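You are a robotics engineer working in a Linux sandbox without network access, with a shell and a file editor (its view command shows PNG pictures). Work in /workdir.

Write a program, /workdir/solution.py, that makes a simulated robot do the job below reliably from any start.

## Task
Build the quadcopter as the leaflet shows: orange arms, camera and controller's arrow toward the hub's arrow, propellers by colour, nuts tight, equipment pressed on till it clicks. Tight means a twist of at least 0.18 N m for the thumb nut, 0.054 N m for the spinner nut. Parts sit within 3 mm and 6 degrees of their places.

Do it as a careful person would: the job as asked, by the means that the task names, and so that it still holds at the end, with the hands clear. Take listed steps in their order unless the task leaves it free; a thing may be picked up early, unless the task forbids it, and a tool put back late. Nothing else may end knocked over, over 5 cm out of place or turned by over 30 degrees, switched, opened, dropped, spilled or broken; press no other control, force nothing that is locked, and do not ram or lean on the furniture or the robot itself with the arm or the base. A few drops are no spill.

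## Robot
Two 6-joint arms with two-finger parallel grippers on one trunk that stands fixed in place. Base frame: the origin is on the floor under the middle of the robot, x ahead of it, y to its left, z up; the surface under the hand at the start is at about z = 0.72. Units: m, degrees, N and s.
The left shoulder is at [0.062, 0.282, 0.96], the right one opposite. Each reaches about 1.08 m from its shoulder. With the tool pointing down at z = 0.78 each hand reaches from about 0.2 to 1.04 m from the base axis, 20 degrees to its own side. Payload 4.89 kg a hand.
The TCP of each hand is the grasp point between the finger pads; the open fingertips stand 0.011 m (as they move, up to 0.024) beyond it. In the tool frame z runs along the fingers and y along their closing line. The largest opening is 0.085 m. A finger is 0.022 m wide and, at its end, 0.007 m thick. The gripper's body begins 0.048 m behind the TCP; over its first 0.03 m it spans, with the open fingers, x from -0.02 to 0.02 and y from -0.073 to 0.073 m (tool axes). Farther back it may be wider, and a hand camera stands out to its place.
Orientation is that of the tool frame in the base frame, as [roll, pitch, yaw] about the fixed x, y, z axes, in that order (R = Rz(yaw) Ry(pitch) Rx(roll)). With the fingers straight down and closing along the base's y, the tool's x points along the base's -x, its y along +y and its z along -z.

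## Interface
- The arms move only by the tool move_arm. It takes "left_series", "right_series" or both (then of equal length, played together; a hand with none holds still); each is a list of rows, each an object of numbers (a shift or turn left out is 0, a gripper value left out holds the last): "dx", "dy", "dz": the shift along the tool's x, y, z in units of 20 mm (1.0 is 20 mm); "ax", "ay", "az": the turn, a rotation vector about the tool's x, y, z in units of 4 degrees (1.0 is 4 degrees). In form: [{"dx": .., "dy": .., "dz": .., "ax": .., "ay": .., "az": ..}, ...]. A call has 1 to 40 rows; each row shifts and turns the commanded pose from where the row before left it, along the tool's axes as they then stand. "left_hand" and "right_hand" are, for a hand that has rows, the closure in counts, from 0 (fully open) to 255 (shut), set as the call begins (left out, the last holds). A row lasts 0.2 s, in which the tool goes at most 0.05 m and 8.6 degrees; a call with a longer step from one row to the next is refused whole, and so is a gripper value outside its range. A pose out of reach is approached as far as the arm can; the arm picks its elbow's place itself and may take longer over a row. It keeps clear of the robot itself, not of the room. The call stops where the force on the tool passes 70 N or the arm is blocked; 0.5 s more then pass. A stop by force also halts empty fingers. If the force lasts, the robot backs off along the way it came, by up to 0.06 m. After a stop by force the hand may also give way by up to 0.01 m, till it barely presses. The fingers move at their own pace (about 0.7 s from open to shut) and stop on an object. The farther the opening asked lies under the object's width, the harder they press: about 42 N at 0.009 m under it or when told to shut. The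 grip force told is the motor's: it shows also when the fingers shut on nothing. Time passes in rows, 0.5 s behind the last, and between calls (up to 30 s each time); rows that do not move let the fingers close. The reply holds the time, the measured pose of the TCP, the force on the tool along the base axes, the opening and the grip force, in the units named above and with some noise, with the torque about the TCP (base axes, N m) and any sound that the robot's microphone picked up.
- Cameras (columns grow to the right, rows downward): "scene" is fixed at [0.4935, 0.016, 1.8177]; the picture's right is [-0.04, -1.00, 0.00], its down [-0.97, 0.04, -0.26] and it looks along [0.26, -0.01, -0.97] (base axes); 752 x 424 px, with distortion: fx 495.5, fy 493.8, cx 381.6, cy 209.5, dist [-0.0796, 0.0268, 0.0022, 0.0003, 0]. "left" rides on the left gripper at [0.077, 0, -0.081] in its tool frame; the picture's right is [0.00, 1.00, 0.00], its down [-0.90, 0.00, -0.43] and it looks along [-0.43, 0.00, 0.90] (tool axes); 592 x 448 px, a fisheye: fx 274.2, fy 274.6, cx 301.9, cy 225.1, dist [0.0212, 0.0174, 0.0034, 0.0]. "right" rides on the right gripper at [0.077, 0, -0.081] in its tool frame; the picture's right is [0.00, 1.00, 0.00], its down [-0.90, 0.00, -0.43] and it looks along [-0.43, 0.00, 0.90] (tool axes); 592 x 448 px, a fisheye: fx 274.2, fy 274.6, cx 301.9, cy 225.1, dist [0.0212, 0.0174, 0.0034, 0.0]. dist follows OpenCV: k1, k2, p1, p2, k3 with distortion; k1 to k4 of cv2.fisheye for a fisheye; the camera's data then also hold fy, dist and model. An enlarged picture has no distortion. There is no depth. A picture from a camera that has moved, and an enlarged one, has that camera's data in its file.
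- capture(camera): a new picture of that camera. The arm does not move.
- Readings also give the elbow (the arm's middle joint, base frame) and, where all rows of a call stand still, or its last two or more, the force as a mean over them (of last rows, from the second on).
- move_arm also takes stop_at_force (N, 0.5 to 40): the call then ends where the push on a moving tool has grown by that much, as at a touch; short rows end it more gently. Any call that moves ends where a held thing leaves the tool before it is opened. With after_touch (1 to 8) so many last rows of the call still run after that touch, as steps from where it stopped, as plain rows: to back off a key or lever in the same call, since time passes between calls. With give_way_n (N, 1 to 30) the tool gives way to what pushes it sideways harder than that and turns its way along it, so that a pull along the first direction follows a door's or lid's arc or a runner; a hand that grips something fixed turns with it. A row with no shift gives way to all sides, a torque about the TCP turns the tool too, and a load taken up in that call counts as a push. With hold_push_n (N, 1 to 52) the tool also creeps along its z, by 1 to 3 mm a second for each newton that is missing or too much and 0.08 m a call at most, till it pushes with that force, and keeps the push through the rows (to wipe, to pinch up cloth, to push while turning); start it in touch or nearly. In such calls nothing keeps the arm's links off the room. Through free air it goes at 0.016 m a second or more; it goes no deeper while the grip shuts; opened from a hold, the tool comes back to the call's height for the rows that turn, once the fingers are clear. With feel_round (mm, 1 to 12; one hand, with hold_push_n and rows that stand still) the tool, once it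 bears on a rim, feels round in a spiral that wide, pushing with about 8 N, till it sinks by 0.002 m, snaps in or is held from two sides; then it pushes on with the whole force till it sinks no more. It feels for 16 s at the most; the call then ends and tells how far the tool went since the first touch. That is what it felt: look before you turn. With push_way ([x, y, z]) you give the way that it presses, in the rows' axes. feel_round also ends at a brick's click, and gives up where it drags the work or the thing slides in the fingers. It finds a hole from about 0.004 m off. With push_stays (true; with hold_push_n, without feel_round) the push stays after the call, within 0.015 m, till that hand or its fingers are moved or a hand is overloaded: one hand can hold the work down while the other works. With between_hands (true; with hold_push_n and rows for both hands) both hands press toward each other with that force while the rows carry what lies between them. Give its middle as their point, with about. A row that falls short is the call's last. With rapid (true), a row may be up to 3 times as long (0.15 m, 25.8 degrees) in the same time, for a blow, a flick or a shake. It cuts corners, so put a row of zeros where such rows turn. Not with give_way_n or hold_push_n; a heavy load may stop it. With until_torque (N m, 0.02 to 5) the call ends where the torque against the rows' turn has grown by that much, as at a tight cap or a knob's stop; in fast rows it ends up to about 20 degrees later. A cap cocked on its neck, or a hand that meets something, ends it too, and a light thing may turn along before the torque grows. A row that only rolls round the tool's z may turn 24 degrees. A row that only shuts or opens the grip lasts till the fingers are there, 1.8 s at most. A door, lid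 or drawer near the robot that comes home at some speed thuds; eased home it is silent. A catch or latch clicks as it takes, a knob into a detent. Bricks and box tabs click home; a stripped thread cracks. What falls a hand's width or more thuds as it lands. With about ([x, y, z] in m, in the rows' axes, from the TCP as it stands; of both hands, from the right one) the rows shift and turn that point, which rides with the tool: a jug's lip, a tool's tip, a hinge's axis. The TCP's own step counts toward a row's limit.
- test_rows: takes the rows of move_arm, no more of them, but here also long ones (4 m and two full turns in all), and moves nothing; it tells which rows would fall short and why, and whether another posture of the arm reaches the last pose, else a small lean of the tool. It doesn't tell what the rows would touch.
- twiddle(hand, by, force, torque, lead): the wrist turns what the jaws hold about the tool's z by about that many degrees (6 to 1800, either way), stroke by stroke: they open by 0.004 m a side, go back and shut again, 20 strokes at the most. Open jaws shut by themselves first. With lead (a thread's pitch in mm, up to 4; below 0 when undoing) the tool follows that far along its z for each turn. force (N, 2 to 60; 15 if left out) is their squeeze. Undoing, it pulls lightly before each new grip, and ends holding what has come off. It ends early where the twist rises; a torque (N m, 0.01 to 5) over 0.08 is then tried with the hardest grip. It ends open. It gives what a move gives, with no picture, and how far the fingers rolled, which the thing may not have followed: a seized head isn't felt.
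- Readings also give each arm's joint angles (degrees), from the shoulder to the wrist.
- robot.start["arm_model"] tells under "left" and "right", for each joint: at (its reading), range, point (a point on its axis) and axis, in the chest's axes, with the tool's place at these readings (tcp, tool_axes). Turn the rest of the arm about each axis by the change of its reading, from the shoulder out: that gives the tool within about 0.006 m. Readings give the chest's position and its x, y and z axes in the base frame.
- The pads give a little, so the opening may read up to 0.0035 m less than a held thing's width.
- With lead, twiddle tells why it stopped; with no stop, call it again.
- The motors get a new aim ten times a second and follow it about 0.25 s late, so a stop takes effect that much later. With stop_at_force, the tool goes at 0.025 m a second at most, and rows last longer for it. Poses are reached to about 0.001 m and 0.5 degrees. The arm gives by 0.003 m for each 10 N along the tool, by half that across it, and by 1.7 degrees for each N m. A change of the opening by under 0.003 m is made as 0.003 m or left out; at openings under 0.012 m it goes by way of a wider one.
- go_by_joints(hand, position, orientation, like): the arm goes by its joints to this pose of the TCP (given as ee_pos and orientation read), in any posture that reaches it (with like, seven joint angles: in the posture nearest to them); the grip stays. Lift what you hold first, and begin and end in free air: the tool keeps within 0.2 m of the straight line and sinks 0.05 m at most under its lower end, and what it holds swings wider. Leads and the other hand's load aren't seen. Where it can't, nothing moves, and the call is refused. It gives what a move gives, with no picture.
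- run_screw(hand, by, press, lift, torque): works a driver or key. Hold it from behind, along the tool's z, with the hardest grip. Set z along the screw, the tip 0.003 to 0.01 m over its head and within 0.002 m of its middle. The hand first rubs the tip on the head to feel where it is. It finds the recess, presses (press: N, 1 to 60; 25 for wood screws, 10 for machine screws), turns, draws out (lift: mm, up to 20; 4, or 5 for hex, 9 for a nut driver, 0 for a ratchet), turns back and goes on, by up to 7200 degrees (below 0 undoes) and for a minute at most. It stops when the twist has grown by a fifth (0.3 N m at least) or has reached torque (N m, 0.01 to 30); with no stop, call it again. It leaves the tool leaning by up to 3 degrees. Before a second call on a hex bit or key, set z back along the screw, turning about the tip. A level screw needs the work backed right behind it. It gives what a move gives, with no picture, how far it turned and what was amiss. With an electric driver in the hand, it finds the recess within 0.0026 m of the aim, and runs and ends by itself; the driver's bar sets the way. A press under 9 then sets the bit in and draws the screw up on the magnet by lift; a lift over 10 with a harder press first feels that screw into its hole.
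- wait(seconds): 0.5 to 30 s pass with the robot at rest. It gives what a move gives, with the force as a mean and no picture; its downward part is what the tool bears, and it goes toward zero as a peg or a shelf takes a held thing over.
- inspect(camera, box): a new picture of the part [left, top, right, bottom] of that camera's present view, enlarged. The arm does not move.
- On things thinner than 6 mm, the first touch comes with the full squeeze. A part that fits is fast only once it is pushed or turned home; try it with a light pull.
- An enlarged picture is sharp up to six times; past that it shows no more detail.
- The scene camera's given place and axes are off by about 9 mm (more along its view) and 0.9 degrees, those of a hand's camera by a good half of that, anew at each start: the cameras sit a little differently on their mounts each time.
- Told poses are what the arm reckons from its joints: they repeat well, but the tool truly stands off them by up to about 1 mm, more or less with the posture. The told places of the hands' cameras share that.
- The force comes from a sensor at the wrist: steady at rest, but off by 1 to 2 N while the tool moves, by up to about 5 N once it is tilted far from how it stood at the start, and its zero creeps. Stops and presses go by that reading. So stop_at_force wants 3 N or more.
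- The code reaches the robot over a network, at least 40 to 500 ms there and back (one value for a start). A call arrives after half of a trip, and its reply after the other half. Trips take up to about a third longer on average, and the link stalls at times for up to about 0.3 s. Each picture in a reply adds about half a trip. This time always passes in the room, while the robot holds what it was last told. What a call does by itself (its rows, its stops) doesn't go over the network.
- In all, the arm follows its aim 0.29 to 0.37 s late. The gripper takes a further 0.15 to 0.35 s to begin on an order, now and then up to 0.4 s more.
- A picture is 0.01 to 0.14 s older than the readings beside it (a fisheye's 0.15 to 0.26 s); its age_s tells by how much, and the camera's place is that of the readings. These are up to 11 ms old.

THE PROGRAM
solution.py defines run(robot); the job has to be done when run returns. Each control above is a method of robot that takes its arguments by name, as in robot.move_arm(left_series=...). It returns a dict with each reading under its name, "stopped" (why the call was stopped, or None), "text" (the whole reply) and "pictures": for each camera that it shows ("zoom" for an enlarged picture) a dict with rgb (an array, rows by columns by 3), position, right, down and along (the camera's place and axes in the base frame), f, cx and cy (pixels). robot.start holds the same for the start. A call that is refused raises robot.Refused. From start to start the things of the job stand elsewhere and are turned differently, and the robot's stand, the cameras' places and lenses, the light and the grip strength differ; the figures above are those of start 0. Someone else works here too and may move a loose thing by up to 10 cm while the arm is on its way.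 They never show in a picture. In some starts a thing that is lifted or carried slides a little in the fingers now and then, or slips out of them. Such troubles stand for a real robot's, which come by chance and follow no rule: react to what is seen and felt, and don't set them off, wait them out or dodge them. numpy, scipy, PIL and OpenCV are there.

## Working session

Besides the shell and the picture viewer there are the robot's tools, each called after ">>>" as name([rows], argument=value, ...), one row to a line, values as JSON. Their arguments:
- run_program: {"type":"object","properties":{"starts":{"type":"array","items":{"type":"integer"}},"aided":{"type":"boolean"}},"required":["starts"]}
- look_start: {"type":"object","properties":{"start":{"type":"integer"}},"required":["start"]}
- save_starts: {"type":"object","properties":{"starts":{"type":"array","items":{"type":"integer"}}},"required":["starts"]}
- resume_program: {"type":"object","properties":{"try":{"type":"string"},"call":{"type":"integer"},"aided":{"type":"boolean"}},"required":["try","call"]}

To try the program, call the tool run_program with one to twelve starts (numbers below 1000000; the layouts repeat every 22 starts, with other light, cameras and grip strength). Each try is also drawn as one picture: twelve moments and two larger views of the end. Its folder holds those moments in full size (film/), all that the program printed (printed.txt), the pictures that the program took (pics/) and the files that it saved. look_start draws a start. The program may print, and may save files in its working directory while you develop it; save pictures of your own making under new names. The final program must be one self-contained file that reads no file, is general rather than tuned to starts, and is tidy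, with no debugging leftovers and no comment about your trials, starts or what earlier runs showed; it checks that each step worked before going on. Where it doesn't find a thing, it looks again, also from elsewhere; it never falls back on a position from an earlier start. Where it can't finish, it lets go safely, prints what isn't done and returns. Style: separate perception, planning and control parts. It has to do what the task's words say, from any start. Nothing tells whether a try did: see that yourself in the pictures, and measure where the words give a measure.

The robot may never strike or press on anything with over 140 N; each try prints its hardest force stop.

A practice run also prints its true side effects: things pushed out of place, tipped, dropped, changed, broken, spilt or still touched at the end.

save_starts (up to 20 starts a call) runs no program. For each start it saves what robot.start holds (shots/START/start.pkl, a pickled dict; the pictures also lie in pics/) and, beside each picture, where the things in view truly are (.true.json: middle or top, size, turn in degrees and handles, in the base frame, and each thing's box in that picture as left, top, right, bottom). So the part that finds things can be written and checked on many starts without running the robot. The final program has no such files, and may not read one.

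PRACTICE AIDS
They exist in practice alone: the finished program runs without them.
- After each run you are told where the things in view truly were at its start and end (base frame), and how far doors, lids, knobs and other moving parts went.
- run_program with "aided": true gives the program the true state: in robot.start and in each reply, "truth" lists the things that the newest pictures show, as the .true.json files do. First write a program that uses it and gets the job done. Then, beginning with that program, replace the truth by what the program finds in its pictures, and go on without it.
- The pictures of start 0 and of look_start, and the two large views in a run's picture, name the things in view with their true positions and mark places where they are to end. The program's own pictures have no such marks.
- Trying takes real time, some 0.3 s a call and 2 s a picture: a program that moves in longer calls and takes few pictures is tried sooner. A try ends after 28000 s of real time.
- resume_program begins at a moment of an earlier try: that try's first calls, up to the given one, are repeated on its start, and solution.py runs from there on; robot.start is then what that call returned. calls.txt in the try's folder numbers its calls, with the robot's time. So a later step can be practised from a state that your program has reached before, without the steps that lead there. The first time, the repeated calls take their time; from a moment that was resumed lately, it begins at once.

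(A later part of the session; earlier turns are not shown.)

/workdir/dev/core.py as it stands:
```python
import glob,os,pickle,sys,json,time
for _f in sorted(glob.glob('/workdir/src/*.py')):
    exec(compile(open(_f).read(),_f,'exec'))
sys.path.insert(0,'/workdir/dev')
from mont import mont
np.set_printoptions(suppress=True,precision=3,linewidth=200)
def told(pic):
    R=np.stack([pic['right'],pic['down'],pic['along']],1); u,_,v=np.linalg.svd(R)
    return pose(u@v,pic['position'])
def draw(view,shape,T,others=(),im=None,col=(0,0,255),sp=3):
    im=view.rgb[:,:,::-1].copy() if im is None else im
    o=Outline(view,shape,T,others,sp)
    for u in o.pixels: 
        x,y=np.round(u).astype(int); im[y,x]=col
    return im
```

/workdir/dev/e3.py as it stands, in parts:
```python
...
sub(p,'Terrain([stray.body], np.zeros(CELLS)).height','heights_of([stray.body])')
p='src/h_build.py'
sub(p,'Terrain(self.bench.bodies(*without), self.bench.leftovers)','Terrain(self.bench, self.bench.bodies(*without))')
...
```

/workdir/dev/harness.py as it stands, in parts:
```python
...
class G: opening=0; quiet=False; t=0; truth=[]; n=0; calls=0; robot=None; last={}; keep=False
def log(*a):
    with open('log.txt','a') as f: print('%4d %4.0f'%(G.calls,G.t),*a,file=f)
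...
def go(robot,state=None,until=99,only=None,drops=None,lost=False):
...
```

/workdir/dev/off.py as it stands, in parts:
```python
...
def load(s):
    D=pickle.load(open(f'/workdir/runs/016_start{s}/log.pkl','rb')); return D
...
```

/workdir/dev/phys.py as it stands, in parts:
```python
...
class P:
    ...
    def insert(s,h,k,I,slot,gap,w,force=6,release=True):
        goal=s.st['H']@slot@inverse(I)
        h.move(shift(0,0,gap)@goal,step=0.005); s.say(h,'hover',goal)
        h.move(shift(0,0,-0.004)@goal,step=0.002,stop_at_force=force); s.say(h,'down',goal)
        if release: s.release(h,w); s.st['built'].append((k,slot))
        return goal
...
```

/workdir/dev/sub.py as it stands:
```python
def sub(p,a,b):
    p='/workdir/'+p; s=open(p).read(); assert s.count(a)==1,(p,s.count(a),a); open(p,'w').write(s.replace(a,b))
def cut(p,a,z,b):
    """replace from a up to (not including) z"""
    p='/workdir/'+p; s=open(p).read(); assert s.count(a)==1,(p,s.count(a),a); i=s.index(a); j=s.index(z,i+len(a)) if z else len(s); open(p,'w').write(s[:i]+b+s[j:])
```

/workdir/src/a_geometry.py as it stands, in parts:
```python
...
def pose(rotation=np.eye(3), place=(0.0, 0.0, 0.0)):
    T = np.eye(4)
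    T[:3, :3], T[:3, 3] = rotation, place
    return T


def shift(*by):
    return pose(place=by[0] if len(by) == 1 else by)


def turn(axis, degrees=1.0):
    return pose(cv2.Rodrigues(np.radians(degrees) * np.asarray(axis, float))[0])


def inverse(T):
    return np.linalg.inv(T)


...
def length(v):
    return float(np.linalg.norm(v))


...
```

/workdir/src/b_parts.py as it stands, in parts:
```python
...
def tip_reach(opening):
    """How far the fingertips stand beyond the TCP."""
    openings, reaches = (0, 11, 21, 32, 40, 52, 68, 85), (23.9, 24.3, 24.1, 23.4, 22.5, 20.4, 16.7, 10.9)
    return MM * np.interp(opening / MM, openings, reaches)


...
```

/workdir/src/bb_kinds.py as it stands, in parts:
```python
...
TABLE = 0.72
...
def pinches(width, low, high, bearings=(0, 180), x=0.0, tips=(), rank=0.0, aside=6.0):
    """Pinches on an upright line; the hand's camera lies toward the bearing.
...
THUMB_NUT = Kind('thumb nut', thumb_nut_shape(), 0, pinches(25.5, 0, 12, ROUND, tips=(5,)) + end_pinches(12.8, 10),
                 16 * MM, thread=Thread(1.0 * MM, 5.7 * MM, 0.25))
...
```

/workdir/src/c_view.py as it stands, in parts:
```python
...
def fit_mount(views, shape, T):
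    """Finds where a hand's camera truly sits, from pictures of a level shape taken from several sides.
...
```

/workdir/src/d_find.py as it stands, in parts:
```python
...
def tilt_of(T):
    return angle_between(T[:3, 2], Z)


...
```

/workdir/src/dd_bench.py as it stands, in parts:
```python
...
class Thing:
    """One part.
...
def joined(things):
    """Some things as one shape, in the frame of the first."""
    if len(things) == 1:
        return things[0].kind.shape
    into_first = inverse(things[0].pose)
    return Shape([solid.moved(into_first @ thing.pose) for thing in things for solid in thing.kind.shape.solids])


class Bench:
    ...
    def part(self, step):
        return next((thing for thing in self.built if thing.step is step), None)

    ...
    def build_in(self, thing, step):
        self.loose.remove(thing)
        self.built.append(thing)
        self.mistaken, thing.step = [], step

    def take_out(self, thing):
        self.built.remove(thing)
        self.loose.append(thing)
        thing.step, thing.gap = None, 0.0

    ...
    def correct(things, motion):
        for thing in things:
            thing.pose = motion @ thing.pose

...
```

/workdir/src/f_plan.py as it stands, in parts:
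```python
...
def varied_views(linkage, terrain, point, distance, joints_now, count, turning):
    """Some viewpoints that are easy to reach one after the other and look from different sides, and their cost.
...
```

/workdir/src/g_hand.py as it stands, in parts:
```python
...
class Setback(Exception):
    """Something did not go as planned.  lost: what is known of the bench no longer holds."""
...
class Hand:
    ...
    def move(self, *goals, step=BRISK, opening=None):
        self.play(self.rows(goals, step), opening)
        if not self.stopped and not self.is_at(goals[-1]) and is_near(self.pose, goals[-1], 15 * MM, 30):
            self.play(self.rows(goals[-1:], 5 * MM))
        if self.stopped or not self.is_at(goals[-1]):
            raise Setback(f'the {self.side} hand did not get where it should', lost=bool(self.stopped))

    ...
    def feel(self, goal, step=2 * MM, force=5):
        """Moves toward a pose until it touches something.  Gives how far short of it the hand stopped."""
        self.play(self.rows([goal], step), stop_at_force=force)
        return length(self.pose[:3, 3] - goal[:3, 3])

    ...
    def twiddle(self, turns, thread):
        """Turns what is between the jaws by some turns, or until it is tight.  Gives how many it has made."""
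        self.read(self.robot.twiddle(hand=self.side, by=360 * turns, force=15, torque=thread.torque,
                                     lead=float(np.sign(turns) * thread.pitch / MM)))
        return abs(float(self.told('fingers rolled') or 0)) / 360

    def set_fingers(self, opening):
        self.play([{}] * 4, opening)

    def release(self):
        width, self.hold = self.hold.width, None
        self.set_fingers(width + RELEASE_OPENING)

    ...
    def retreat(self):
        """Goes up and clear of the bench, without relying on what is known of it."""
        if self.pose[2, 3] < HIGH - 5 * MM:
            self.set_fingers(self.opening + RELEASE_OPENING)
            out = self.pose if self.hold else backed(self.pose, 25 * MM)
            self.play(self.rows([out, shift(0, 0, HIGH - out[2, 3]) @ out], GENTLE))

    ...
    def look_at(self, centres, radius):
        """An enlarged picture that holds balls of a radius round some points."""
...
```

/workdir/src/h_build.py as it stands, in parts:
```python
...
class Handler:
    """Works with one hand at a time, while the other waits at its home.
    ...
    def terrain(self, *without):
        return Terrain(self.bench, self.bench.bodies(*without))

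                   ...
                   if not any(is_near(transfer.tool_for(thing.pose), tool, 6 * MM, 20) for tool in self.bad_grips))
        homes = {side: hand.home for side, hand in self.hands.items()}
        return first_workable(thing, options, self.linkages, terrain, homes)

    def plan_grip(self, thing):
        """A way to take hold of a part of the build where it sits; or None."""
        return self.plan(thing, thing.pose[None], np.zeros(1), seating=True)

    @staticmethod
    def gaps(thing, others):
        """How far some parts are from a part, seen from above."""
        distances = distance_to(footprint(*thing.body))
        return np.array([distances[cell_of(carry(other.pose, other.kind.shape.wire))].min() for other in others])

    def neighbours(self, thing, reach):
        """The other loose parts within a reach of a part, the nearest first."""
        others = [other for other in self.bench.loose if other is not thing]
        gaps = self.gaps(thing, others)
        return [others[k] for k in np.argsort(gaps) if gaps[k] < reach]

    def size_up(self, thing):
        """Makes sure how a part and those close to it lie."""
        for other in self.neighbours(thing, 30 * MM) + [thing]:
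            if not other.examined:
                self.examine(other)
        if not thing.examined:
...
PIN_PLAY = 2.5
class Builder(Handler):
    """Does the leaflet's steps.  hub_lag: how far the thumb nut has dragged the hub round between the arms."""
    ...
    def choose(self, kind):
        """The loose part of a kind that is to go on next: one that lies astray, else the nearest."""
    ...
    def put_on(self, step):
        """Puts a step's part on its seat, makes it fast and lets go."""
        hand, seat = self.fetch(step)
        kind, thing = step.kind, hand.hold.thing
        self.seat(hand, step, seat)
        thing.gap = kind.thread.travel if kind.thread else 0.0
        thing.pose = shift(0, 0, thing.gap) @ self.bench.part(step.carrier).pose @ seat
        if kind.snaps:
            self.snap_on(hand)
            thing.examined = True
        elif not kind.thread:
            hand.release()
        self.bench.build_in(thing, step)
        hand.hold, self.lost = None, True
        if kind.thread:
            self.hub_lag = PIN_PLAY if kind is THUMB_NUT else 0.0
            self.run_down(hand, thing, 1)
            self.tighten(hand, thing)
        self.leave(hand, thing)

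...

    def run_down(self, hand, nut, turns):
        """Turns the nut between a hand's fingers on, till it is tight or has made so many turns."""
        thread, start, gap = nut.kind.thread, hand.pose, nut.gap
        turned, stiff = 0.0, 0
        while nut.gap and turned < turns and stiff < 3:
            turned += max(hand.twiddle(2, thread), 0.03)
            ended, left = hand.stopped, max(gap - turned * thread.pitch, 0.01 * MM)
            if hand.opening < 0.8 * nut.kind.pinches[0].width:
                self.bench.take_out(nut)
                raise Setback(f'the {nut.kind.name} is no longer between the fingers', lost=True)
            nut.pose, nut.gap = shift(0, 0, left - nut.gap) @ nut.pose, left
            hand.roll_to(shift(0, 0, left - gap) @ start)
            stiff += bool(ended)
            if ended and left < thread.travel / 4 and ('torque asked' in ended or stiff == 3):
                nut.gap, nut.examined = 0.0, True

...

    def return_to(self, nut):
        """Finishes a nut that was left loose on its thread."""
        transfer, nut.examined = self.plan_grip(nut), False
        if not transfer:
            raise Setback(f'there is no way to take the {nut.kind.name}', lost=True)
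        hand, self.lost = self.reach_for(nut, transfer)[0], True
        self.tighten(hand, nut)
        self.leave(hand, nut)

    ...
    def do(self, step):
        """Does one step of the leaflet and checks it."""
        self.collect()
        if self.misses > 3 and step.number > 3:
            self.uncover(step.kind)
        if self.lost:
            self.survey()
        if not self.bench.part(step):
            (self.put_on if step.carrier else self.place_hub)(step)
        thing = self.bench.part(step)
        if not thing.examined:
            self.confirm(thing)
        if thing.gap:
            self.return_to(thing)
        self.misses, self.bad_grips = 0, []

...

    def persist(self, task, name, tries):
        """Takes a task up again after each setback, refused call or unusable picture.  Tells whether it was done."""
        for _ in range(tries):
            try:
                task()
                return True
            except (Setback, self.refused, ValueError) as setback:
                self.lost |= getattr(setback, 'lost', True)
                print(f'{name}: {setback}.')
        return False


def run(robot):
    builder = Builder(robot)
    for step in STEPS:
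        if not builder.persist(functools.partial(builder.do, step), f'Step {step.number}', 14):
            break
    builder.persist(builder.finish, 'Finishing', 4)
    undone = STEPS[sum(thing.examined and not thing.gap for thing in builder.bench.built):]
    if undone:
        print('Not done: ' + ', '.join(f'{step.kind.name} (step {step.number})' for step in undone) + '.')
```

View /tmp/m.png

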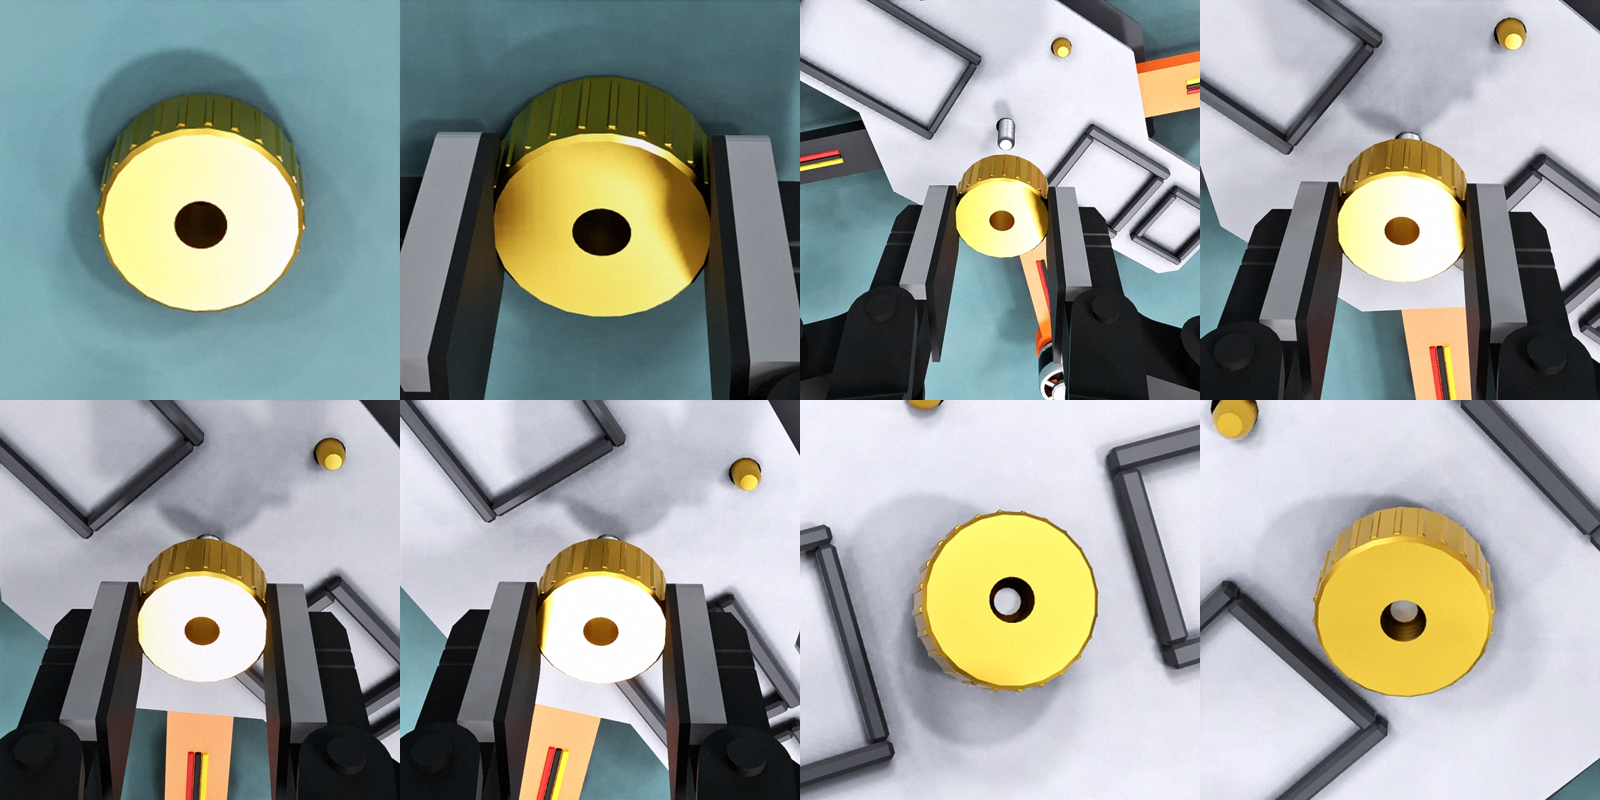

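```bash
cd /workdir; cat > solution.py <<'E'
def run(robot):
    def show(r):
        print('\n'.join(l for l in r['text'].splitlines() if not l.startswith(('left','chest','right_elbow'))))
        print([t for t in r.get('truth',[]) if 'nut' in str(t)[:60] or 'hub' in str(t)[:60]])
    show(robot.start)
    show(robot.inspect(camera='right', box=[220,200,380,360]))
    show(robot.twiddle(hand='right', by=720, force=15, torque=0.25, lead=1.0))
    show(robot.inspect(camera='right', box=[220,200,380,360]))
E
cat dev/harness.py
```

```text
"""dev wrapper: logs to log.txt, dumps overlays to dump/, saves state per step, resumes"""
import core
from core import *
import traceback
NAMES={'hub':'quadcopter hub','orange arm':'motor arm','black arm':'motor arm','top deck':'top deck','green propeller':'small propeller','white propeller':'small propeller','thumb nut':'thumb nut','controller':'flight controller','battery':'small battery','camera':'nose camera','canopy':'snap canopy','mast':'compass mast','spinner nut':'spinner nut'}
KN={s.kind.name:s.kind for s in STEPS}; BY={id(k.shape):k for k in KN.values()}
class G: opening=0; quiet=False; t=0; truth=[]; n=0; calls=0; robot=None; last={}; keep=False
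def log(*a):
    with open('log.txt','a') as f: print('%4d %4.0f'%(G.calls,G.t),*a,file=f)
def f1(v,k=1): return '['+' '.join('%.1f'%(x*k) for x in v)+']'
class Spy:
    def __init__(s,r): s.r=r; s.start=r.start; s.Refused=r.Refused
    def __getattr__(s,name):
        def call(**k):
            rep=getattr(s.r,name)(**k); G.t=rep.get('time',G.t); G.calls=getattr(s.r,'_n',G.calls+2)-1
            if rep.get('pictures'): G.truth=rep.get('truth') or []; G.last=next(iter(rep['pictures'].values()))
            snd=[l for l in rep['text'].split('\n') if l.startswith('heard')]
            if snd: log('   ',name,snd)
            if rep['stopped'] and 'changed by as much' not in rep['stopped']: log('   STOPPED',name,rep['stopped'][:200])
            return rep
        return call
def vs_truth(kind,T):
    if kind is None: return ''
    m=carry(T,kind.shape.middle); tr=[t for t in G.truth if t['name']==NAMES[kind.name]]
    if not tr: return 'tr -'
    t=min(tr,key=lambda t:length(m-t['centre'])); dy=wrap(bearing(T[:3,0])-t['yaw']+(0 if 'arm' in t['name'] or 'prop' in t['name'] else 90),360/kind.fold) if kind.fold else 0
    return 'tr %s y%.0f t%.0f/%d'%(f1(m-t['centre'],1000),dy,tilt_of(T),t['tilt'])
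def dump(tag,views,shape,T,others):
    os.makedirs('dump',exist_ok=True); G.n+=1
    for k,v in enumerate(views): cv2.imwrite(f'dump/{G.n:03d}{"abcdef"[k]}_{tag}.jpg',draw(v,shape,T,others),[cv2.IMWRITE_JPEG_QUALITY,88])
    return G.n
def keep(name,obj):
    os.makedirs('keep',exist_ok=True); pickle.dump(obj,open(f'keep/{name}.pkl','wb'))
def slim(v): return dict(rgb=cv2.imencode('.png',v.rgb)[1],f=v.f,centre=v.centre,fisheye=v.fisheye,tool=v.tool,camera=v.camera,opening=G.opening)
def wrap_fn(name):
    def deco(w): f=getattr(core,name); setattr(core,name,lambda *a,**k: w(f,*a,**k))
    return deco
def wrap_m(cls,name):
    def deco(w): f=getattr(cls,name); setattr(cls,name,lambda *a,**k: w(f,*a,**k))
    return deco
@wrap_fn('track')
def _(f,views,shape,T,slack,others,*a,**k):
    P,q=f(views,shape,T,slack,others,*a,**k)
    if G.quiet: return P,q
    who=sys._getframe(2).f_code.co_name; kind=BY.get(id(shape)); name=(kind.name if kind else 'build').replace(' ','')
    F=np.eye(3); d=(carry(P,shape.middle)-carry(T,shape.middle))@F; r=rotation_vector(P@inverse(T))@F
    log('  ',who,name,'#%d'%dump(who+'_'+name,views,shape,P,others),'q%.2f'%q,f1(d,1000),f1(r),vs_truth(kind,P)); return P,q
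@wrap_fn('track_held')
def _(f,view,shape,T,pads,others):
    G.quiet=True; P,q=f(view,shape,T,pads,others); G.quiet=False; kind=BY[id(shape)]; S=inverse(pads)@P@inverse(T)@pads
    log('   held','#%d'%dump('held_'+kind.name.replace(' ',''),[view],shape,P,others),'q%.2f'%q,f1(S[:3,3],1000),f1(rotation_vector(S)),vs_truth(kind,P),'SLID' if S[2,3]>1.2*MM else ''); return P,q
@wrap_fn('locate')
def _(f,views,kind,near,reach,known,hints):
    t=time.process_time(); G.quiet=True; P,q=f(views,kind,near,reach,known,hints); G.quiet=False
    if P is None: log('   locate',kind.name,'nothing'); return P,q
    n=dump('loc_'+kind.name.replace(' ',''),views,kind.shape,P,known)
    keep(f'loc{n:03d}',dict(views=[slim(v) for v in views],kind=kind.name,near=near,reach=reach,P=P,truth=G.truth,others=[(BY[id(s)].name,Q) for s,Q in known if id(s) in BY]))
    log('   locate',kind.name,'#%d'%n,'q%.2f'%q,'at',f1(P[:3,3],1000),vs_truth(kind,P),'cpu%.0f'%(time.process_time()-t)); return P,q
@wrap_fn('plan_steadying')
def _(f,deck,on_nut,*a):
    t=time.process_time(); p=f(deck,on_nut,*a); log('   steady',p and (f1(p[0][:3,3],1000),'lean %.0f'%angle_between((deck@p[0])[:3,2],-Z),'roll %.0f'%rotation_vector(inverse(on_nut)@p[1])[2]),'cpu%.1f'%(time.process_time()-t)); return p
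@wrap_fn('identify')
def _(f,views,kind,T,others):
    t=time.process_time(); P,q=f(views,kind,T,others); n=dump('id_'+kind.name.replace(' ',''),views,kind.shape,P,others)
    keep(f'id{n:03d}',dict(views=[slim(v) for v in views],kind=kind.name,T=T,P=P,truth=G.truth,others=[(BY[id(s)].name,Q) for s,Q in others if id(s) in BY]))
    log('   identify',kind.name,'#%d'%n,'q%.2f'%q.min(),'at',f1(P[:3,3],1000),'moved',f1(carry(P,kind.shape.middle)-carry(T,kind.shape.middle),1000),vs_truth(kind,P),'cpu%.0f'%(time.process_time()-t)); return P,q
@wrap_fn('fit_mount')
def _(f,views,shape,T):
    M,P,q=f(views,shape,T); E=inverse(CAMERA_MOUNT)@M; log('   mount',len(views),f1(E[:3,3],1000),f1(rotation_vector(E)),'q%.2f'%q,vs_truth(HUB,P)); return M,P,q
@wrap_m(Bench,'take_stock')
def _(f,s,views):
    t=time.process_time(); ok=f(s,views); miss=[k.name for k in KN.values() if sum(x.kind is k for x in s.loose+s.built)<sum(x.kind is k for x in STEPS)]
    log('   stock',ok,'missing',miss,'cpu%.0f'%(time.process_time()-t)); G.n+=1; keep(f'stock{G.n:03d}',dict(views=[slim(v) for v in views],built=[(x.kind.name,x.pose) for x in s.built],loose=[(x.kind.name,x.pose) for x in s.loose])); return ok
@wrap_m(Hand,'view')
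def _(f,s,reply): G.opening=s.opening; return f(s,reply)
@wrap_m(Hand,'lower')
def _(f,s,goal):
    e=(s.pose[:3,3]-goal[:3,3]); h=f(s,goal); log('   lower from',f1(e,1000),'to',f1(s.pose[:3,3]-goal[:3,3],1000),'touch' if s.stopped else 'NO TOUCH','F',f1(s.force)); return h
@wrap_m(Hand,'press')
def _(f,s,limit):
    z=s.pose[2,3]; c=f(s,limit); log('   press',limit,c,'sank %.1f'%((z-s.pose[2,3])*1000),'F',f1(s.force)); return c
@wrap_m(Hand,'twiddle')
def _(f,s,*a):
    p=s.pose; d=f(s,*a); log('   twiddle',a[0],'%.0f'%(d*360),f1(s.pose[:3,3]-p[:3,3],1000),'F',f1(s.force),'open %.1f'%(s.opening*1000)); return d
@wrap_m(Hand,'set_fingers')
def _(f,s,o):
    f(s,o)
    if o==0: log('   shut %.1f'%(s.opening*1000),'F',f1(s.force))
@wrap_m(Handler,'take')
def _(f,s,thing,tr):
    tool=tr.tool_for(thing.pose); log('  TAKE',thing.kind.name,tr.side,f1(carry(tr.grip,tip_reach(tr.width)*Z),1000),'lean %.0f/%.0f'%(angle_between(tool[:3,2],-Z),angle_between((tr.goal@tr.grip)[:3,2],-Z)),'skew',tr.skew,tr.roll,'open %.0f'%(tr.opening*1000),'to',f1(tr.goal[:3,3],1000),'t%.0f'%tilt_of(tr.goal))
    h=f(s,thing,tr); return h
@wrap_m(Setback,'__init__')
def _(f,s,what,lost=False): log('SETBACK',what,lost); f(s,what,lost)
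def frame_truth(b):
    H=b.bench.built[0].pose; out=[]
    for t in G.truth:
        if t['name'] in('quadcopter hub','top deck','motor arm') and length(np.array(t['centre'][:2])-H[:2,3])<.1: out.append('%s%.0f'%(t['name'][-4:].strip()[0],wrap(t['yaw']-bearing(b.site[:3,0])+(45 if 'arm' in t['name'] else 0),90)))
    return ' '.join(out)
def save(b,k):
    B=b.bench; th=lambda L:[(t.kind.name,t.pose,None if t.step is None else STEPS.index(t.step),t.examined,t.astray,t.gap) for t in L]
    keep(f'state{k:02d}',dict(table=np.packbits(B.table),leaflet=B.leaflet,left=np.float16(B.leftovers),built=th(B.built),loose=th(B.loose),site=b.site,mounts={s:h.mount for s,h in b.hands.items()},call=G.calls))
def restore(b,path):
    d=pickle.load(open(path,'rb')); B=b.bench; th=lambda L:[Thing(KN[n],T,None if k is None else STEPS[k],*e) for n,T,k,*e in L]
    B.table=np.unpackbits(d['table']).reshape(CELLS)>0; B.leaflet,B.leftovers,B.built,B.loose,b.site=d['leaflet'],np.float32(d['left']),th(d['built']),th(d['loose']),d['site']
    for s,h in b.hands.items(): h.mount=d['mounts'][s]
class Done(Exception): pass
def add_drops(robot,share):
    seed=int(abs(robot.start['left_ee_pos'][0])*1e4+abs(robot.start['right_ee_pos'][2])*1e5)+share[1]; rng=np.random.default_rng(seed); tried=set()
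    @wrap_m(Builder,'seat')
    def _(f,s,hand,step,seat):
        first=step not in tried; tried.add(step); u,d=rng.random(2)
        if not first or u>share[0](step): return f(s,hand,step,seat)
        goal=shift(0,0,step.kind.hover+LIFT)@s.bench.part(step.carrier).pose@seat@inverse(hand.hold.pose)
        path=plan_path(hand.linkage,s.terrain(hand.hold.thing),hand.pose,goal,hand.opening,carry(hand.hold.pose,load_points(step.kind)))
        if path is None: return f(s,hand,step,seat)
        r=np.linalg.norm((path@hand.hold.pose)[:,:2,3]-s.bench.built[0].pose[:2,3],axis=1); inside=np.nonzero(r<max(0.12,r[-1]+0.02))[0]; k=max(inside[int(d*len(inside))],2)
        hand.follow(path[:k]); log('DROP',step.kind.name,'r %.0f'%(r[k-1]*1000),'z %.0f'%(((hand.pose@hand.hold.pose)[2,3]-TABLE)*1000)); w=hand.hold.width; hand.hold=None; hand.set_fingers(w+0.012); G.robot.wait(seconds=1)
        raise Setback('dropped',lost=True)
@wrap_m(Handler,'slide_build')
def _(f,s,stray):
    a=s.bench.built[0].pose[:3,3].copy(); t=time.process_time(); ok=f(s,stray); log('  SLIDE',stray.kind.name,ok,f1(s.bench.built[0].pose[:3,3]-a,1000),'cpu%.0f'%(time.process_time()-t)); return ok
def go(robot,state=None,until=99,only=None,drops=None,lost=False):
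    G.robot=robot
    if drops: add_drops(robot,drops)
    if state:
        s=int(state.split('_start')[1].split('/')[0]); base=pickle.load(open('/workdir/runs/'+state.split('/')[0]+'/keep/start.pkl','rb'))
        robot.start={**base,**{k:v for k,v in robot.move_arm(left_series=[{}]).items() if k!='pictures'}}
    keep('start',robot.start); G.truth=robot.start.get('truth') or []
    @wrap_m(Builder,'__init__')
    def _(f,s,r):
        f(s,r); G.b=s
        if state: restore(s,'/workdir/runs/%s/keep/state%02d.pkl'%(state.split('/')[0],int(state.split('/')[1]))); s.lost=lost
    @wrap_m(Builder,'do')
    def _(f,s,step):
        k=STEPS.index(step)
        if k<len(s.bench.built) and s.bench.built[k].examined and not s.bench.built[k].gap: return
        if k>=until: raise Done
        log('STEP',k,step.kind.name,'cpu %.0f'%time.process_time()); f(s,step); save(s,k); log('DONE',k,frame_truth(s))
    try:
        if only: only(Builder(Spy(robot)))
        else: core.run(Spy(robot))
    except Done: pass
    except Exception: log(traceback.format_exc()); raise
    import resource; log('END cpu %.0f mem %d MB'%(time.process_time(),resource.getrusage(0).ru_maxrss//1024))
```

>>> resume_program(try="035_start101", call=221, aided=true)

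```text
start 101: the program ran to its end; ended at 593 s after 3 calls; force stops 0; side effects: quad thumb nut is still touched; picture: runs/036_start101/film.png
truly, at the start (base frame, m): quadcopter hub middle [0.777, -0.073, 0.743], turned -93.0 degrees; motor arm middle [0.631, 0.004, 0.748], turned 26.0 degrees; motor arm middle [0.762, 0.235, 0.755], turned -177.0 degrees; motor arm middle [0.765, 0.175, 0.755], turned -177.0 degrees; motor arm middle [0.759, 0.295, 0.755], turned -177.0 degrees; top deck middle [0.903, 0.153, 0.74], turned 178.0 degrees; small propeller middle [0.825, -0.224, 0.725], turned 173.0 degrees; small propeller middle [0.737, -0.415, 0.725], turned -17.0 degrees; small propeller middle [0.703, -0.317, 0.725], turned 180.0 degrees; small propeller middle [0.729, -0.488, 0.725], turned -7.0 degrees; thumb nut middle [0.891, -0.106, 0.726], turned -20.0 degrees; flight controller middle [0.943, -0.326, 0.727], turned -89.0 degrees; small battery middle [1.087, -0.465, 0.731], turned -139.0 degrees; nose camera middle [1.028, -0.435, 0.731], turned -177.0 degrees; snap canopy middle [0.956, -0.55, 0.734], turned -120.0 degrees; compass mast middle [0.817, -0.289, 0.734], turned 2.0 degrees
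truly, at the end (base frame, m): quadcopter hub middle [0.55, -0.162, 0.743], turned 166.0 degrees; motor arm middle [0.511, -0.094, 0.755], turned 119.0 degrees; motor arm middle [0.618, -0.123, 0.755], turned 29.0 degrees; motor arm middle [0.589, -0.23, 0.755], turned -60.0 degrees; motor arm middle [0.482, -0.201, 0.755], turned -151.0 degrees; top deck middle [0.547, -0.169, 0.757], turned 164.0 degrees; small propeller middle [0.825, -0.224, 0.725], turned 173.0 degrees; small propeller middle [0.737, -0.415, 0.725], turned -17.0 degrees; small propeller middle [0.703, -0.317, 0.725], turned 180.0 degrees; small propeller middle [0.729, -0.488, 0.725], turned -7.0 degrees; thumb nut middle [0.55, -0.162, 0.764], turned -89.0 degrees; flight controller middle [0.943, -0.326, 0.727], turned -89.0 degrees; small battery middle [1.087, -0.465, 0.731], turned -139.0 degrees; nose camera middle [1.028, -0.435, 0.731], turned -177.0 degrees; snap canopy middle [0.956, -0.55, 0.734], turned -120.0 degrees; compass mast middle [0.817, -0.289, 0.734], turned 2.0 degrees
time: 549.0
right_ee_pos: [0.5511, -0.1602, 0.7913]
right_orientation: [-179.4, -2.0, -128.2]
right_ft_force: [-0.9, 0.3, 0.3]
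right_ft_torque: [-0.01, -0.09, -0.01]
right_width: 0.0252
right_grasp_force: 41.7
right_joint angles: [14.7, 27.4, 0.0, 112.9, 139.1, 91.6, -37.2]
right joints allow a turn about the tool's z of: [210.0, -130.0]
stopped in row 8 (right hand): the force on the tool changed by as much as was asked; the commanded pose now lies on the row's line, as far along as the tool got
[{'name': 'quadcopter hub', 'centre': [0.55, -0.161, 0.743], 'size': [0.111, 0.111, 0.047], 'yaw': 165.0, 'tilt': 0, 'foot_top_z': [0.72, 0.767]}, {'name': 'thumb nut', 'centre': [0.55, -0.161, 0.765], 'size': [0.026, 0.026, 0.013], 'yaw': 21.0, 'tilt': 0, 'foot_top_z': [0.759, 0.772]}]
3.32 times; it has an f, cx and cy of its own
[{'name': 'quadcopter hub', 'centre': [0.55, -0.161, 0.743], 'size': [0.111, 0.111, 0.047], 'yaw': 165.0, 'tilt': 0, 'foot_top_z': [0.72, 0.767]}, {'name': 'thumb nut', 'centre': [0.55, -0.161, 0.765], 'size': [0.026, 0.026, 0.013], 'yaw': 21.0, 'tilt': 0, 'foot_top_z': [0.759, 0.772]}]
time: 592.7
right_ee_pos: [0.55, -0.1596, 0.7945]
right_orientation: [-177.8, -0.6, -177.0]
right_ft_force: [0.0, -0.7, 0.1]
right_mean force: [-0.03, -0.53, 0.95]
right_ft_torque: [0.07, 0.01, 0.0]
right_width: 0.0
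right_grasp_force: 33.7
right_joint angles: [14.9, 27.0, 0.0, 113.0, 139.0, 92.1, 12.0]
fingers rolled: 442.0
strokes: 4
stopped: the grip shut on nothing
[{'name': 'quadcopter hub', 'centre': [0.55, -0.162, 0.743], 'size': [0.111, 0.111, 0.047], 'yaw': 166.0, 'tilt': 0, 'foot_top_z': [0.72, 0.767]}, {'name': 'thumb nut', 'centre': [0.55, -0.162, 0.764], 'size': [0.026, 0.026, 0.013], 'yaw': -89.0, 'tilt': 0, 'foot_top_z': [0.758, 0.771]}]
3.32 times; it has an f, cx and cy of its own
[{'name': 'quadcopter hub', 'centre': [0.55, -0.162, 0.743], 'size': [0.111, 0.111, 0.047], 'yaw': 166.0, 'tilt': 0, 'foot_top_z': [0.72, 0.767]}, {'name': 'thumb nut', 'centre': [0.55, -0.162, 0.764], 'size': [0.026, 0.026, 0.013], 'yaw': -89.0, 'tilt': 0, 'foot_top_z': [0.758, 0.771]}]
```

```bash
cd /workdir; ls -ld --time-style=+%H:%M runs/02[4-9]* runs/03* | awk '{print $6,$7}' | tr '\n' ';'; echo; ls -l --time-style=+%H:%M dev/sol_v*.py dev/t2*.py | awk '{print $6,$7}' | tr '\n' ';'; echo; for d in runs/031* runs/032* runs/029* runs/033*; do echo $d $(wc -l < $d/calls.txt) $(tail -1 $d/calls.txt); done; sed -n 8,40p src/bb_kinds.py; sed -n 48,112p src/bb_kinds.py; grep -n "def tip_reach" -A5 src/*.py; grep -n "def is_near" -A6 src/a_geometry.py; grep -n "RELEASE_OPENING" src/*.py | head -2; grep -n "^def picks" -A42 src/f_plan.py
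```

```text
17:17 runs/024_start23;18:01 runs/024_start24;18:56 runs/024_start25;18:33 runs/024_start28;18:52 runs/024_start33;17:50 runs/024_start37;19:26 runs/025_start25;19:35 runs/025_start33;20:05 runs/026_start25;19:48 runs/026_start33;21:19 runs/027_start46;21:20 runs/027_start50;21:22 runs/027_start51;21:21 runs/027_start54;21:23 runs/027_start55;21:18 runs/027_start59;22:54 runs/028_start68;23:13 runs/028_start71;22:55 runs/028_start72;23:04 runs/028_start73;22:26 runs/028_start76;22:59 runs/028_start78;23:42 runs/029_start76;00:47 runs/030_start20;00:23 runs/030_start21;00:42 runs/030_start88;00:47 runs/030_start89;00:37 runs/030_start91;00:41 runs/030_start92;00:51 runs/031_start21;00:59 runs/032_start21;00:59 runs/032_start43;01:08 runs/033_start91;01:12 runs/034_start91;01:43 runs/035_start101;02:35 runs/035_start102;02:28 runs/035_start104;02:44 runs/035_start109;02:29 runs/035_start96;02:28 runs/035_start97;03:03 runs/036_start101;
20:06 dev/sol_v1.py;23:44 dev/sol_v2.py;01:14 dev/sol_v3.py;19:03 dev/t2.py;23:20 dev/t20.py;23:19 dev/t21.py;23:42 dev/t22.py;00:52 dev/t23.py;00:53 dev/t24.py;00:55 dev/t25.py;
runs/031_start21 49 49 123.1 s inspect
runs/032_start21 67 67 168.6 s inspect
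runs/032_start43 68 68 174.0 s inspect
runs/029_start76 599 599 1566.0 s inspect
runs/033_start91 207 207 622.5 s move_arm
ROUND = range(0, 360, 15)


@dataclasses.dataclass
class Pinch:
    """A line on a part that the pads close on.  The frame's z runs along it and its y across the jaws.

    aside: how far from the pads' middles it may lie.
    """
    frame: np.ndarray
    half: float
    width: float
    seat_depths: tuple = ()
    rank: float = 2.0
    aside: float = 6 * MM


def pinches(width, low, high, bearings=(0, 180), x=0.0, tips=(), rank=0.0, aside=6.0):
    """Pinches on an upright line; the hand's camera lies toward the bearing.

    tips: the heights of the fingertips at which the part can be put on, best first.  rank: a cost for taking it there.
    """
    middle = (low + high) / 2
    return [Pinch(shift(x * MM, 0, middle * MM) @ turn(Z, b), (high - low) / 2 * MM, width * MM,
                  tuple((middle - tip) * MM for tip in tips), rank, aside * MM) for b in bearings]


def end_pinches(height, half):
    """Pinches from a part's underside to its top."""
    return [Pinch(shift(0, 0, height / 2 * MM) @ turn(Y, b) @ turn(X, 90), half * MM, height * MM) for b in (0, 180)]


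@dataclasses.dataclass
@dataclasses.dataclass(eq=False)
class Kind:
    """A kind of part.

    fold: how many turns about z look alike (0: round).  hover: the gap over the seat for aiming.
    focus: the radius of what is looked at for that.  lean: how far the hand may lean as it puts the part on.
    propped: poses on the wooden rests.  flat: once it stands on its edge, only its faces can be pinched.
    """
    name: str
    shape: Shape
    fold: int
    pinches: list
    hover: float
    focus: float = 30 * MM
    lean: float = 0.0
    snaps: bool = False
    thread: Thread = None
    propped: tuple = ()
    flat: bool = False

    def rests(self):
        """The ways it can lie on the table, each centred on the origin; the most upright comes first."""
        planes = ConvexHull(self.shape.points - self.shape.centroid).equations
        downs, heights = planes[:, :3], -planes[:, 3]
        cosines = downs @ downs.T
        margins = ((heights - cosines * heights[:, None] + 1e-6) / np.sqrt(np.maximum(1 - cosines ** 2, 1e-12))).min(1)
        stable = margins > (MM if self.fold else 0)
        stable &= (heights < 1.8 * heights.min() + 2 * MM) | (downs[:, 2] < -0.97) | (margins > 0.6 * heights)
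        kept = []
        for down in downs[stable][np.argsort(heights[stable])]:
            down = down if self.fold else np.array([length(down[:2]), 0, down[2]])
            twins = [carry(turn(Z, 360 * k / max(self.fold, 1)), down) for k in range(max(self.fold, 1))]
            if all(angle_between(twin, other) > 15 for twin in twins for other in kept):
                kept.append(down)
        return [self.laid(swing(down, -Z)) for down in sorted(kept, key=lambda down: down[2])]

    @property
    def tipping(self):
        """Poses on a lower edge, from which it tips into the upright one."""
        return [self.laid(turn(X, 46 * way) if self.flat else turn(Y, 58 * way)) for way in (-1, 1)]

    def laid(self, R):
        return shift(*-carry(R, self.shape.middle)[:2], -carry(R, self.shape.points)[:, 2].min()) @ R

    @property
    def touch(self):
        """How far over its seat it comes to rest before it is pressed or turned home."""
        return self.thread.travel if self.thread else 0.8 * MM if self.snaps else 0.0

    def twins(self):
        return [turn(Z, a) for a in (np.arange(self.fold) * 360 / self.fold if self.fold else ROUND)]


def arm_kind(name, colour):
    beam = [pinch for rank, x in enumerate((62, 68, 52))
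            for pinch in pinches(18, 19, 29, (180,), x, (14, 18, 22), rank) + pinches(18, 19, 29, (0,), x, rank=rank)]
    return Kind(name, arm_shape(colour), 1, beam + pinches(25.8, 33, 47, ROUND, 97, rank=3), 13 * MM, 50 * MM,
                lean=30, propped=(shift(-50.5 * MM, 0, 0),))


def deck_kind():
    holds = pinches(5.8, 6, 14, ROUND[::2], -98, rank=5, aside=0)
    for x, inward, rank in ((-64, 0, 0), (64, 180, 0), (-76, 0, 1), (78, 180, 1)):
        holds += pinches(48, 0, 4.1, (inward,), x, (-1, 0.4, 1.4), rank, aside=10.5)
src/b_parts.py:86:def tip_reach(opening):
src/b_parts.py-87-    """How far the fingertips stand beyond the TCP."""
src/b_parts.py-88-    openings, reaches = (0, 11, 21, 32, 40, 52, 68, 85), (23.9, 24.3, 24.1, 23.4, 22.5, 20.4, 16.7, 10.9)
src/b_parts.py-89-    return MM * np.interp(opening / MM, openings, reaches)
src/b_parts.py-90-
src/b_parts.py-91-
92:def is_near(A, B, distance, degrees):
93-    return length(A[:3, 3] - B[:3, 3]) < distance and length(rotation_vector(inverse(A) @ B)) < degrees
94-
95-
96-def between(A, B, share):
97-    T = A @ turn(rotation_vector(inverse(A) @ B), share)
98-    T[:3, 3] = A[:3, 3] + share * (B[:3, 3] - A[:3, 3])
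src/f_plan.py:154:LOOK_BACK, LIFT, SPARE_OPENING, RELEASE_OPENING = 70 * MM, 30 * MM, 16 * MM, 9 * MM
src/f_plan.py:269:        if terrain.room(tools[good[k]][None], width + RELEASE_OPENING)[0] >= 0:
244:def picks(thing, linkage, terrain, grips, skew, roll):
245-    """Which of the grips a hand can take a thing with where it lies, the tool's poses for them, and the costs."""
246-    poses, widths, costs = grips
247-    tools = skewed(thing.pose @ poses, widths, skew, roll)
248-    good = np.nonzero(table_room(tools, widths) > 0)[0]
249-    for stage in (tools, shift(0, 0, LIFT) @ tools, backed(tools, LOOK_BACK)):
250-        good = good[terrain.postures(linkage, stage[good])[1] > 0]
251-    costs = costs[good] + lean_cost(tools[good]) + strain(*terrain.postures(linkage, tools[good]))
252-    order = np.argsort(costs)
253-    return good[order], tools[good[order]], costs[order]
254-
255-
256-def best_goal(kind, linkage, terrain, grip, width, goals, goal_costs):
257-    """The goal at which a part in a grip is easiest to let go, and the cost; None if there is none.
258-
259-    Where the pads would touch the table, a long part may be let go just above it.
260-    """
261-    tools = goals @ grip
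262-    raised = np.maximum(0.2 * MM - table_room(tools, width), 0)
263-    tools[:, 2, 3] += raised
264-    good = np.nonzero((raised < kind.shape.radius / 16) & (tools[:, 2, 2] < -0.4))[0]
265-    for stage in (tools, shift(0, 0, kind.hover + LIFT) @ tools, backed(tools, LOOK_BACK)):
266-        good = good[terrain.postures(linkage, stage[good])[1] > 1]
267-    costs = (goal_costs + raised / MM + lean_cost(tools))[good] + strain(*terrain.postures(linkage, tools[good]))
268-    for k in np.argsort(costs)[:40]:
269-        if terrain.room(tools[good[k]][None], width + RELEASE_OPENING)[0] >= 0:
270-            return tools[good[k]] @ inverse(grip), costs[k]
271-    return None
272-
273-
274-def transfers(thing, goals, goal_costs, linkages, terrain, seating, askew):
275-    """Ways to take a thing and set it at one of the goal poses, the easiest first.
276-
277-    The terrain holds all but the thing itself.  seating: the goals are seats on the build, not on the table.
278-    askew: the part may be taken with the jaws not square to it.
279-    """
280-    shape, grips = thing.kind.shape, grips_for(thing, seating)
281-
282-    def costed(side, skew, roll, spare_opening):
283-        for k, tool, cost in zip(*picks(thing, linkages[side], terrain, grips, skew, roll)):
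284-            grip, width = grips[0][k], grips[1][k]
285-            aside, wide = span(shape, inverse(thing.pose) @ tool, width) if skew else (0, width)
286-            tool, opening = tool @ shift(0, aside, 0), min(wide + spare_opening, WIDEST)
```

```bash
cd /workdir; python3 - <<'E'
import sys; sys.path.insert(0,'dev')
from sub import sub
P='src/h_build.py'
sub(P,'''            self.hub_lag = PIN_PLAY if kind is THUMB_NUT else 0.0
            self.run_down(hand, thing, 1)
''','''            self.hub_lag = PIN_PLAY if kind is THUMB_NUT else 0.0
            self.reach_down(hand, thing)
            self.run_down(hand, thing, 1)
''')
sub(P,'''    def run_down(self, hand, nut, turns):''','''    @staticmethod
    def reach_down(hand, nut):
        """If a nut on its stud has slid toward the fingertips, opens them and goes down round it."""
        pinch = nut.kind.pinches[0]
        short = hand.pose[2, 3] - tip_reach(pinch.width) - (nut.pose @ pinch.frame)[2, 3] + pinch.seat_depths[0]
        if short > 1.5 * MM:
            hand.set_fingers(pinch.width + RELEASE_OPENING)
            hand.feel(shift(0, 0, -short) @ hand.pose)

    def run_down(self, hand, nut, turns):''')
sub(P,'''            if hand.opening < 0.8 * nut.kind.pinches[0].width:
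                self.bench.take_out(nut)
                raise Setback(f'the {nut.kind.name} is no longer between the fingers', lost=True)
            nut.pose, nut.gap = shift(0, 0, left - nut.gap) @ nut.pose, left
''','''            nut.pose, nut.gap = shift(0, 0, left - nut.gap) @ nut.pose, left
            if hand.opening < 0.8 * nut.kind.pinches[0].width:
                raise Setback(f'the {nut.kind.name} is no longer between the fingers', lost=True)
''')
sub(P,'''    def return_to(self, nut):''','''    def adopt(self, step):
        """Builds in a nut that is found standing on its stud: it may have caught, and would lift the build."""
        nut, travel = self.choose(step.kind), step.kind.thread.travel
        self.size_up(nut)
        seat = self.bench.part(step.carrier).pose @ step.seat
        offset = (nut.pose - seat)[:3, 3]
        if length(offset[:2]) < 4 * MM and offset[2] < travel + 2 * MM and tilt_of(nut.pose) < 12:
            nut.gap, nut.astray = float(np.clip(offset[2], 0.01 * MM, travel)), False
            nut.pose = shift(0, 0, nut.gap) @ seat
            self.bench.build_in(nut, step)

    def return_to(self, nut):''')
sub(P,'''        if not self.bench.part(step):
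            (self.put_on''','''        if step.kind.thread and not self.bench.part(step):
            self.adopt(step)
        if not self.bench.part(step):
            (self.put_on''')
sub(P,'''    def persist(self, task, name, tries):''','''    def let_go(self):
        """Lowers what a hand still holds till it rests on something, and takes the hands clear."""
        for hand in self.hands.values():
            if hand.hold:
                hand.feel(shift(0, 0, TABLE - hand.pose[2, 3]) @ hand.pose, step=5 * MM)
                hand.release()
            hand.retreat()

    def persist(self, task, name, tries):''')
sub(P,'''    builder.persist(builder.finish, 'Finishing', 4)
''','''    if not builder.persist(builder.finish, 'Finishing', 4):
        builder.persist(builder.let_go, 'Letting go', 2)
''')
E
python3 dev/lint.py | grep -v "unused local" | tail -1; sed -n 146,167p src/bb_kinds.py; ls -l dev/core.py dev/*.sh 2>/dev/null; head -5 dev/core.py; tail -12 runs/029_start76/solution.py | cut -c1-200;  head -12 runs/032_start21/solution.py | cut -c1-200; grep -n "^def fit_mount" -A12 src/*.py; ls shots | tr '\n' ' '
```

```text
2768 lines; over 120: 0 max 120
    carrier: 'Step' = None
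    seat: np.ndarray = dataclasses.field(default_factory=pose)

    @property
    def on_hub(self):
        return self.carrier.on_hub @ self.seat if self.carrier else self.seat


def leaflet_steps():
    hub = Step(1, HUB)
    arms = [Step(2, ORANGE_ARM if abs(a) < 90 else BLACK_ARM, hub, turn(Z, a) @ shift(28 * MM, 0, 0))
            for a in (45, -135, -45, 135)]
    deck = Step(3, DECK, hub, shift(0, 0, 29 * MM))
    on_deck = [Step(number, kind, deck, shift(x * MM, 0, 4.1 * MM)) for number, kind, x in (
        (4, THUMB_NUT, 0), (5, CAMERA, 81), (5, BATTERY, -52.5), (5, CONTROLLER, 44), (6, CANOPY, 23), (7, MAST, -98))]
    propellers = [Step(8, kind, arm, shift(97 * MM, 0, 51.1 * MM) @ turn(Z, 90))
                  for arm, kind in zip(arms, 2 * [GREEN_PROPELLER] + 2 * [WHITE_PROPELLER])]
    spinners = [Step(9, SPINNER, arm, shift(97 * MM, 0, 62 * MM)) for arm in arms]
    return [hub, *arms, deck, *on_deck, *propellers, *spinners]


STEPS = leaflet_steps()
-rw-r--r-- 1 agent agent 623 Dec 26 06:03 dev/core.py
-rw-r--r-- 1 agent agent 301 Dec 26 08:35 dev/t3.sh
import glob,os,pickle,sys,json,time
for _f in sorted(glob.glob('/workdir/src/*.py')):
    exec(compile(open(_f).read(),_f,'exec'))
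sys.path.insert(0,'/workdir/dev')
from mont import mont
import sys; sys.path.insert(0,'/workdir/dev')
from harness import go
def run(robot):
    t=robot.start['time']
    state,until=('028_start76/14',16) if t<2000 else ('028_start73/16',18) if t<3500 else ('028_start71/18',99)
    go(robot,state=state,until=until,lost=True)
import sys; sys.path.insert(0,'/workdir/dev')
from harness import *
def only(b):
    b.survey(); t=b.choose(CANOPY); b.site=shift(0.51,-0.04,TABLE)@turn(Z,-90)
    for _ in range(4):
        try:
            b.collect()
            if b.lost: b.survey()
            t=b.choose(CANOPY); b.stage(t,-90); b.size_up(t); break
        except Setback as e: b.lost|=e.lost
def run(robot): go(robot,only=only)
src/c_view.py:273:def fit_mount(views, shape, T):
src/c_view.py-274-    """Finds where a hand's camera truly sits, from pictures of a level shape taken from several sides.
src/c_view.py-275-
src/c_view.py-276-    Gives the camera's pose on the hand, the shape's pose, and how well the two explain the pictures.
src/c_view.py-277-    """
src/c_view.py-278-    sightings = []
src/c_view.py-279-    for view in views:
src/c_view.py-280-        tries = [shift(view.camera[:3, 2] * depth * MM) @ T for depth in (-14, 0, 14)]
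src/c_view.py-281-        tries = [hunt([view], shape, P, shifted(P, 16 * MM, 23, view.camera, (-4, 0, 4)))[0] for P in tries]
src/c_view.py-282-        tries = [refine([view], shape, P, (8 * MM,) * 3 + (1, 1, 3)) for P in tries]
src/c_view.py-283-        sightings.append(inverse(view.camera) @ max(tries, key=lambda P: agreement([view], shape, P)))
src/c_view.py-284-    slack = np.r_[[10 * MM] * 3, np.radians([1, 1, 1]), 30 * MM, 30 * MM, 0.7 * MM, np.radians([0.15, 0.15, 10])]
src/c_view.py-285-
0 1 10 11 12 13 14 15 16 17 18 19 2 3 4 5 6 7 8 9 
```

>>> save_starts(starts=[101])

```text
shots/101: start.pkl, pics/000_scene.true.json, pics/000_right.true.json, pics/000_left.true.json
```

```bash
cd /workdir; cat > solution.py <<'E'
import sys; sys.path.insert(0,'/workdir/dev')
from harness import *
def calibrate(s,hand):
    hub=s.bench.built[0]; views=[]
    for tool in varied_views(hand.linkage, s.terrain(), hub.middle+15*MM*Z, 0.23, hand.joints, 4, turning=0.8)[0]:
        s.travel(hand, tool, WIDEST); views.append(hand.look_at(hub.middle, 95*MM))
    G.quiet=True; hand.mount,T,fit=core.fit_mount(views, joined(s.bench.built), hub.pose); G.quiet=False
    s.bench.correct(s.bench.built,T@inverse(hub.pose))
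def only(b):
    Handler.calibrate=calibrate
    b.site=shift(0.550,-0.1612,TABLE)@turn(Z,75)
    b.bench.built=[Thing(s.kind,b.site@s.on_hub,s,True) for s in STEPS[:7]]
    nut=b.bench.built[-1]; nut.examined=False; nut.gap=nut.kind.thread.travel; nut.pose=shift(0,0,nut.gap)@nut.pose
    hand=b.hands['right']; z=hand.pose[2,3]; b.hub_lag=2.5
    b.reach_down(hand,nut); log('down',z,hand.pose[2,3],hand.opening)
    b.run_down(hand,nut,1); log('ran',nut.gap,hand.pose[2,3],hand.opening)
    b.bench.take_out(nut); b.lost=True
    adopt=Builder.adopt
    def ad(s,step):
        adopt(s,step); n=s.bench.part(step); log('ADOPT',n and n.gap)
        if n: n.examined=False
    Builder.adopt=ad
    hand.retreat(); hand.move(hand.home,opening=WIDEST)
    print(b.persist(functools.partial(b.do,STEPS[6]),'Step 4',2), [(t.kind.name,t.examined,t.gap) for t in b.bench.built[-1:]])
def run(robot):
    base=pickle.load(open('/workdir/shots/101/start.pkl','rb'))
    robot.start={**base,**{k:v for k,v in robot.start.items() if k not in ('pictures','arm_model')}}
    go(robot,only=only)
E
```

```text
(no output)
```

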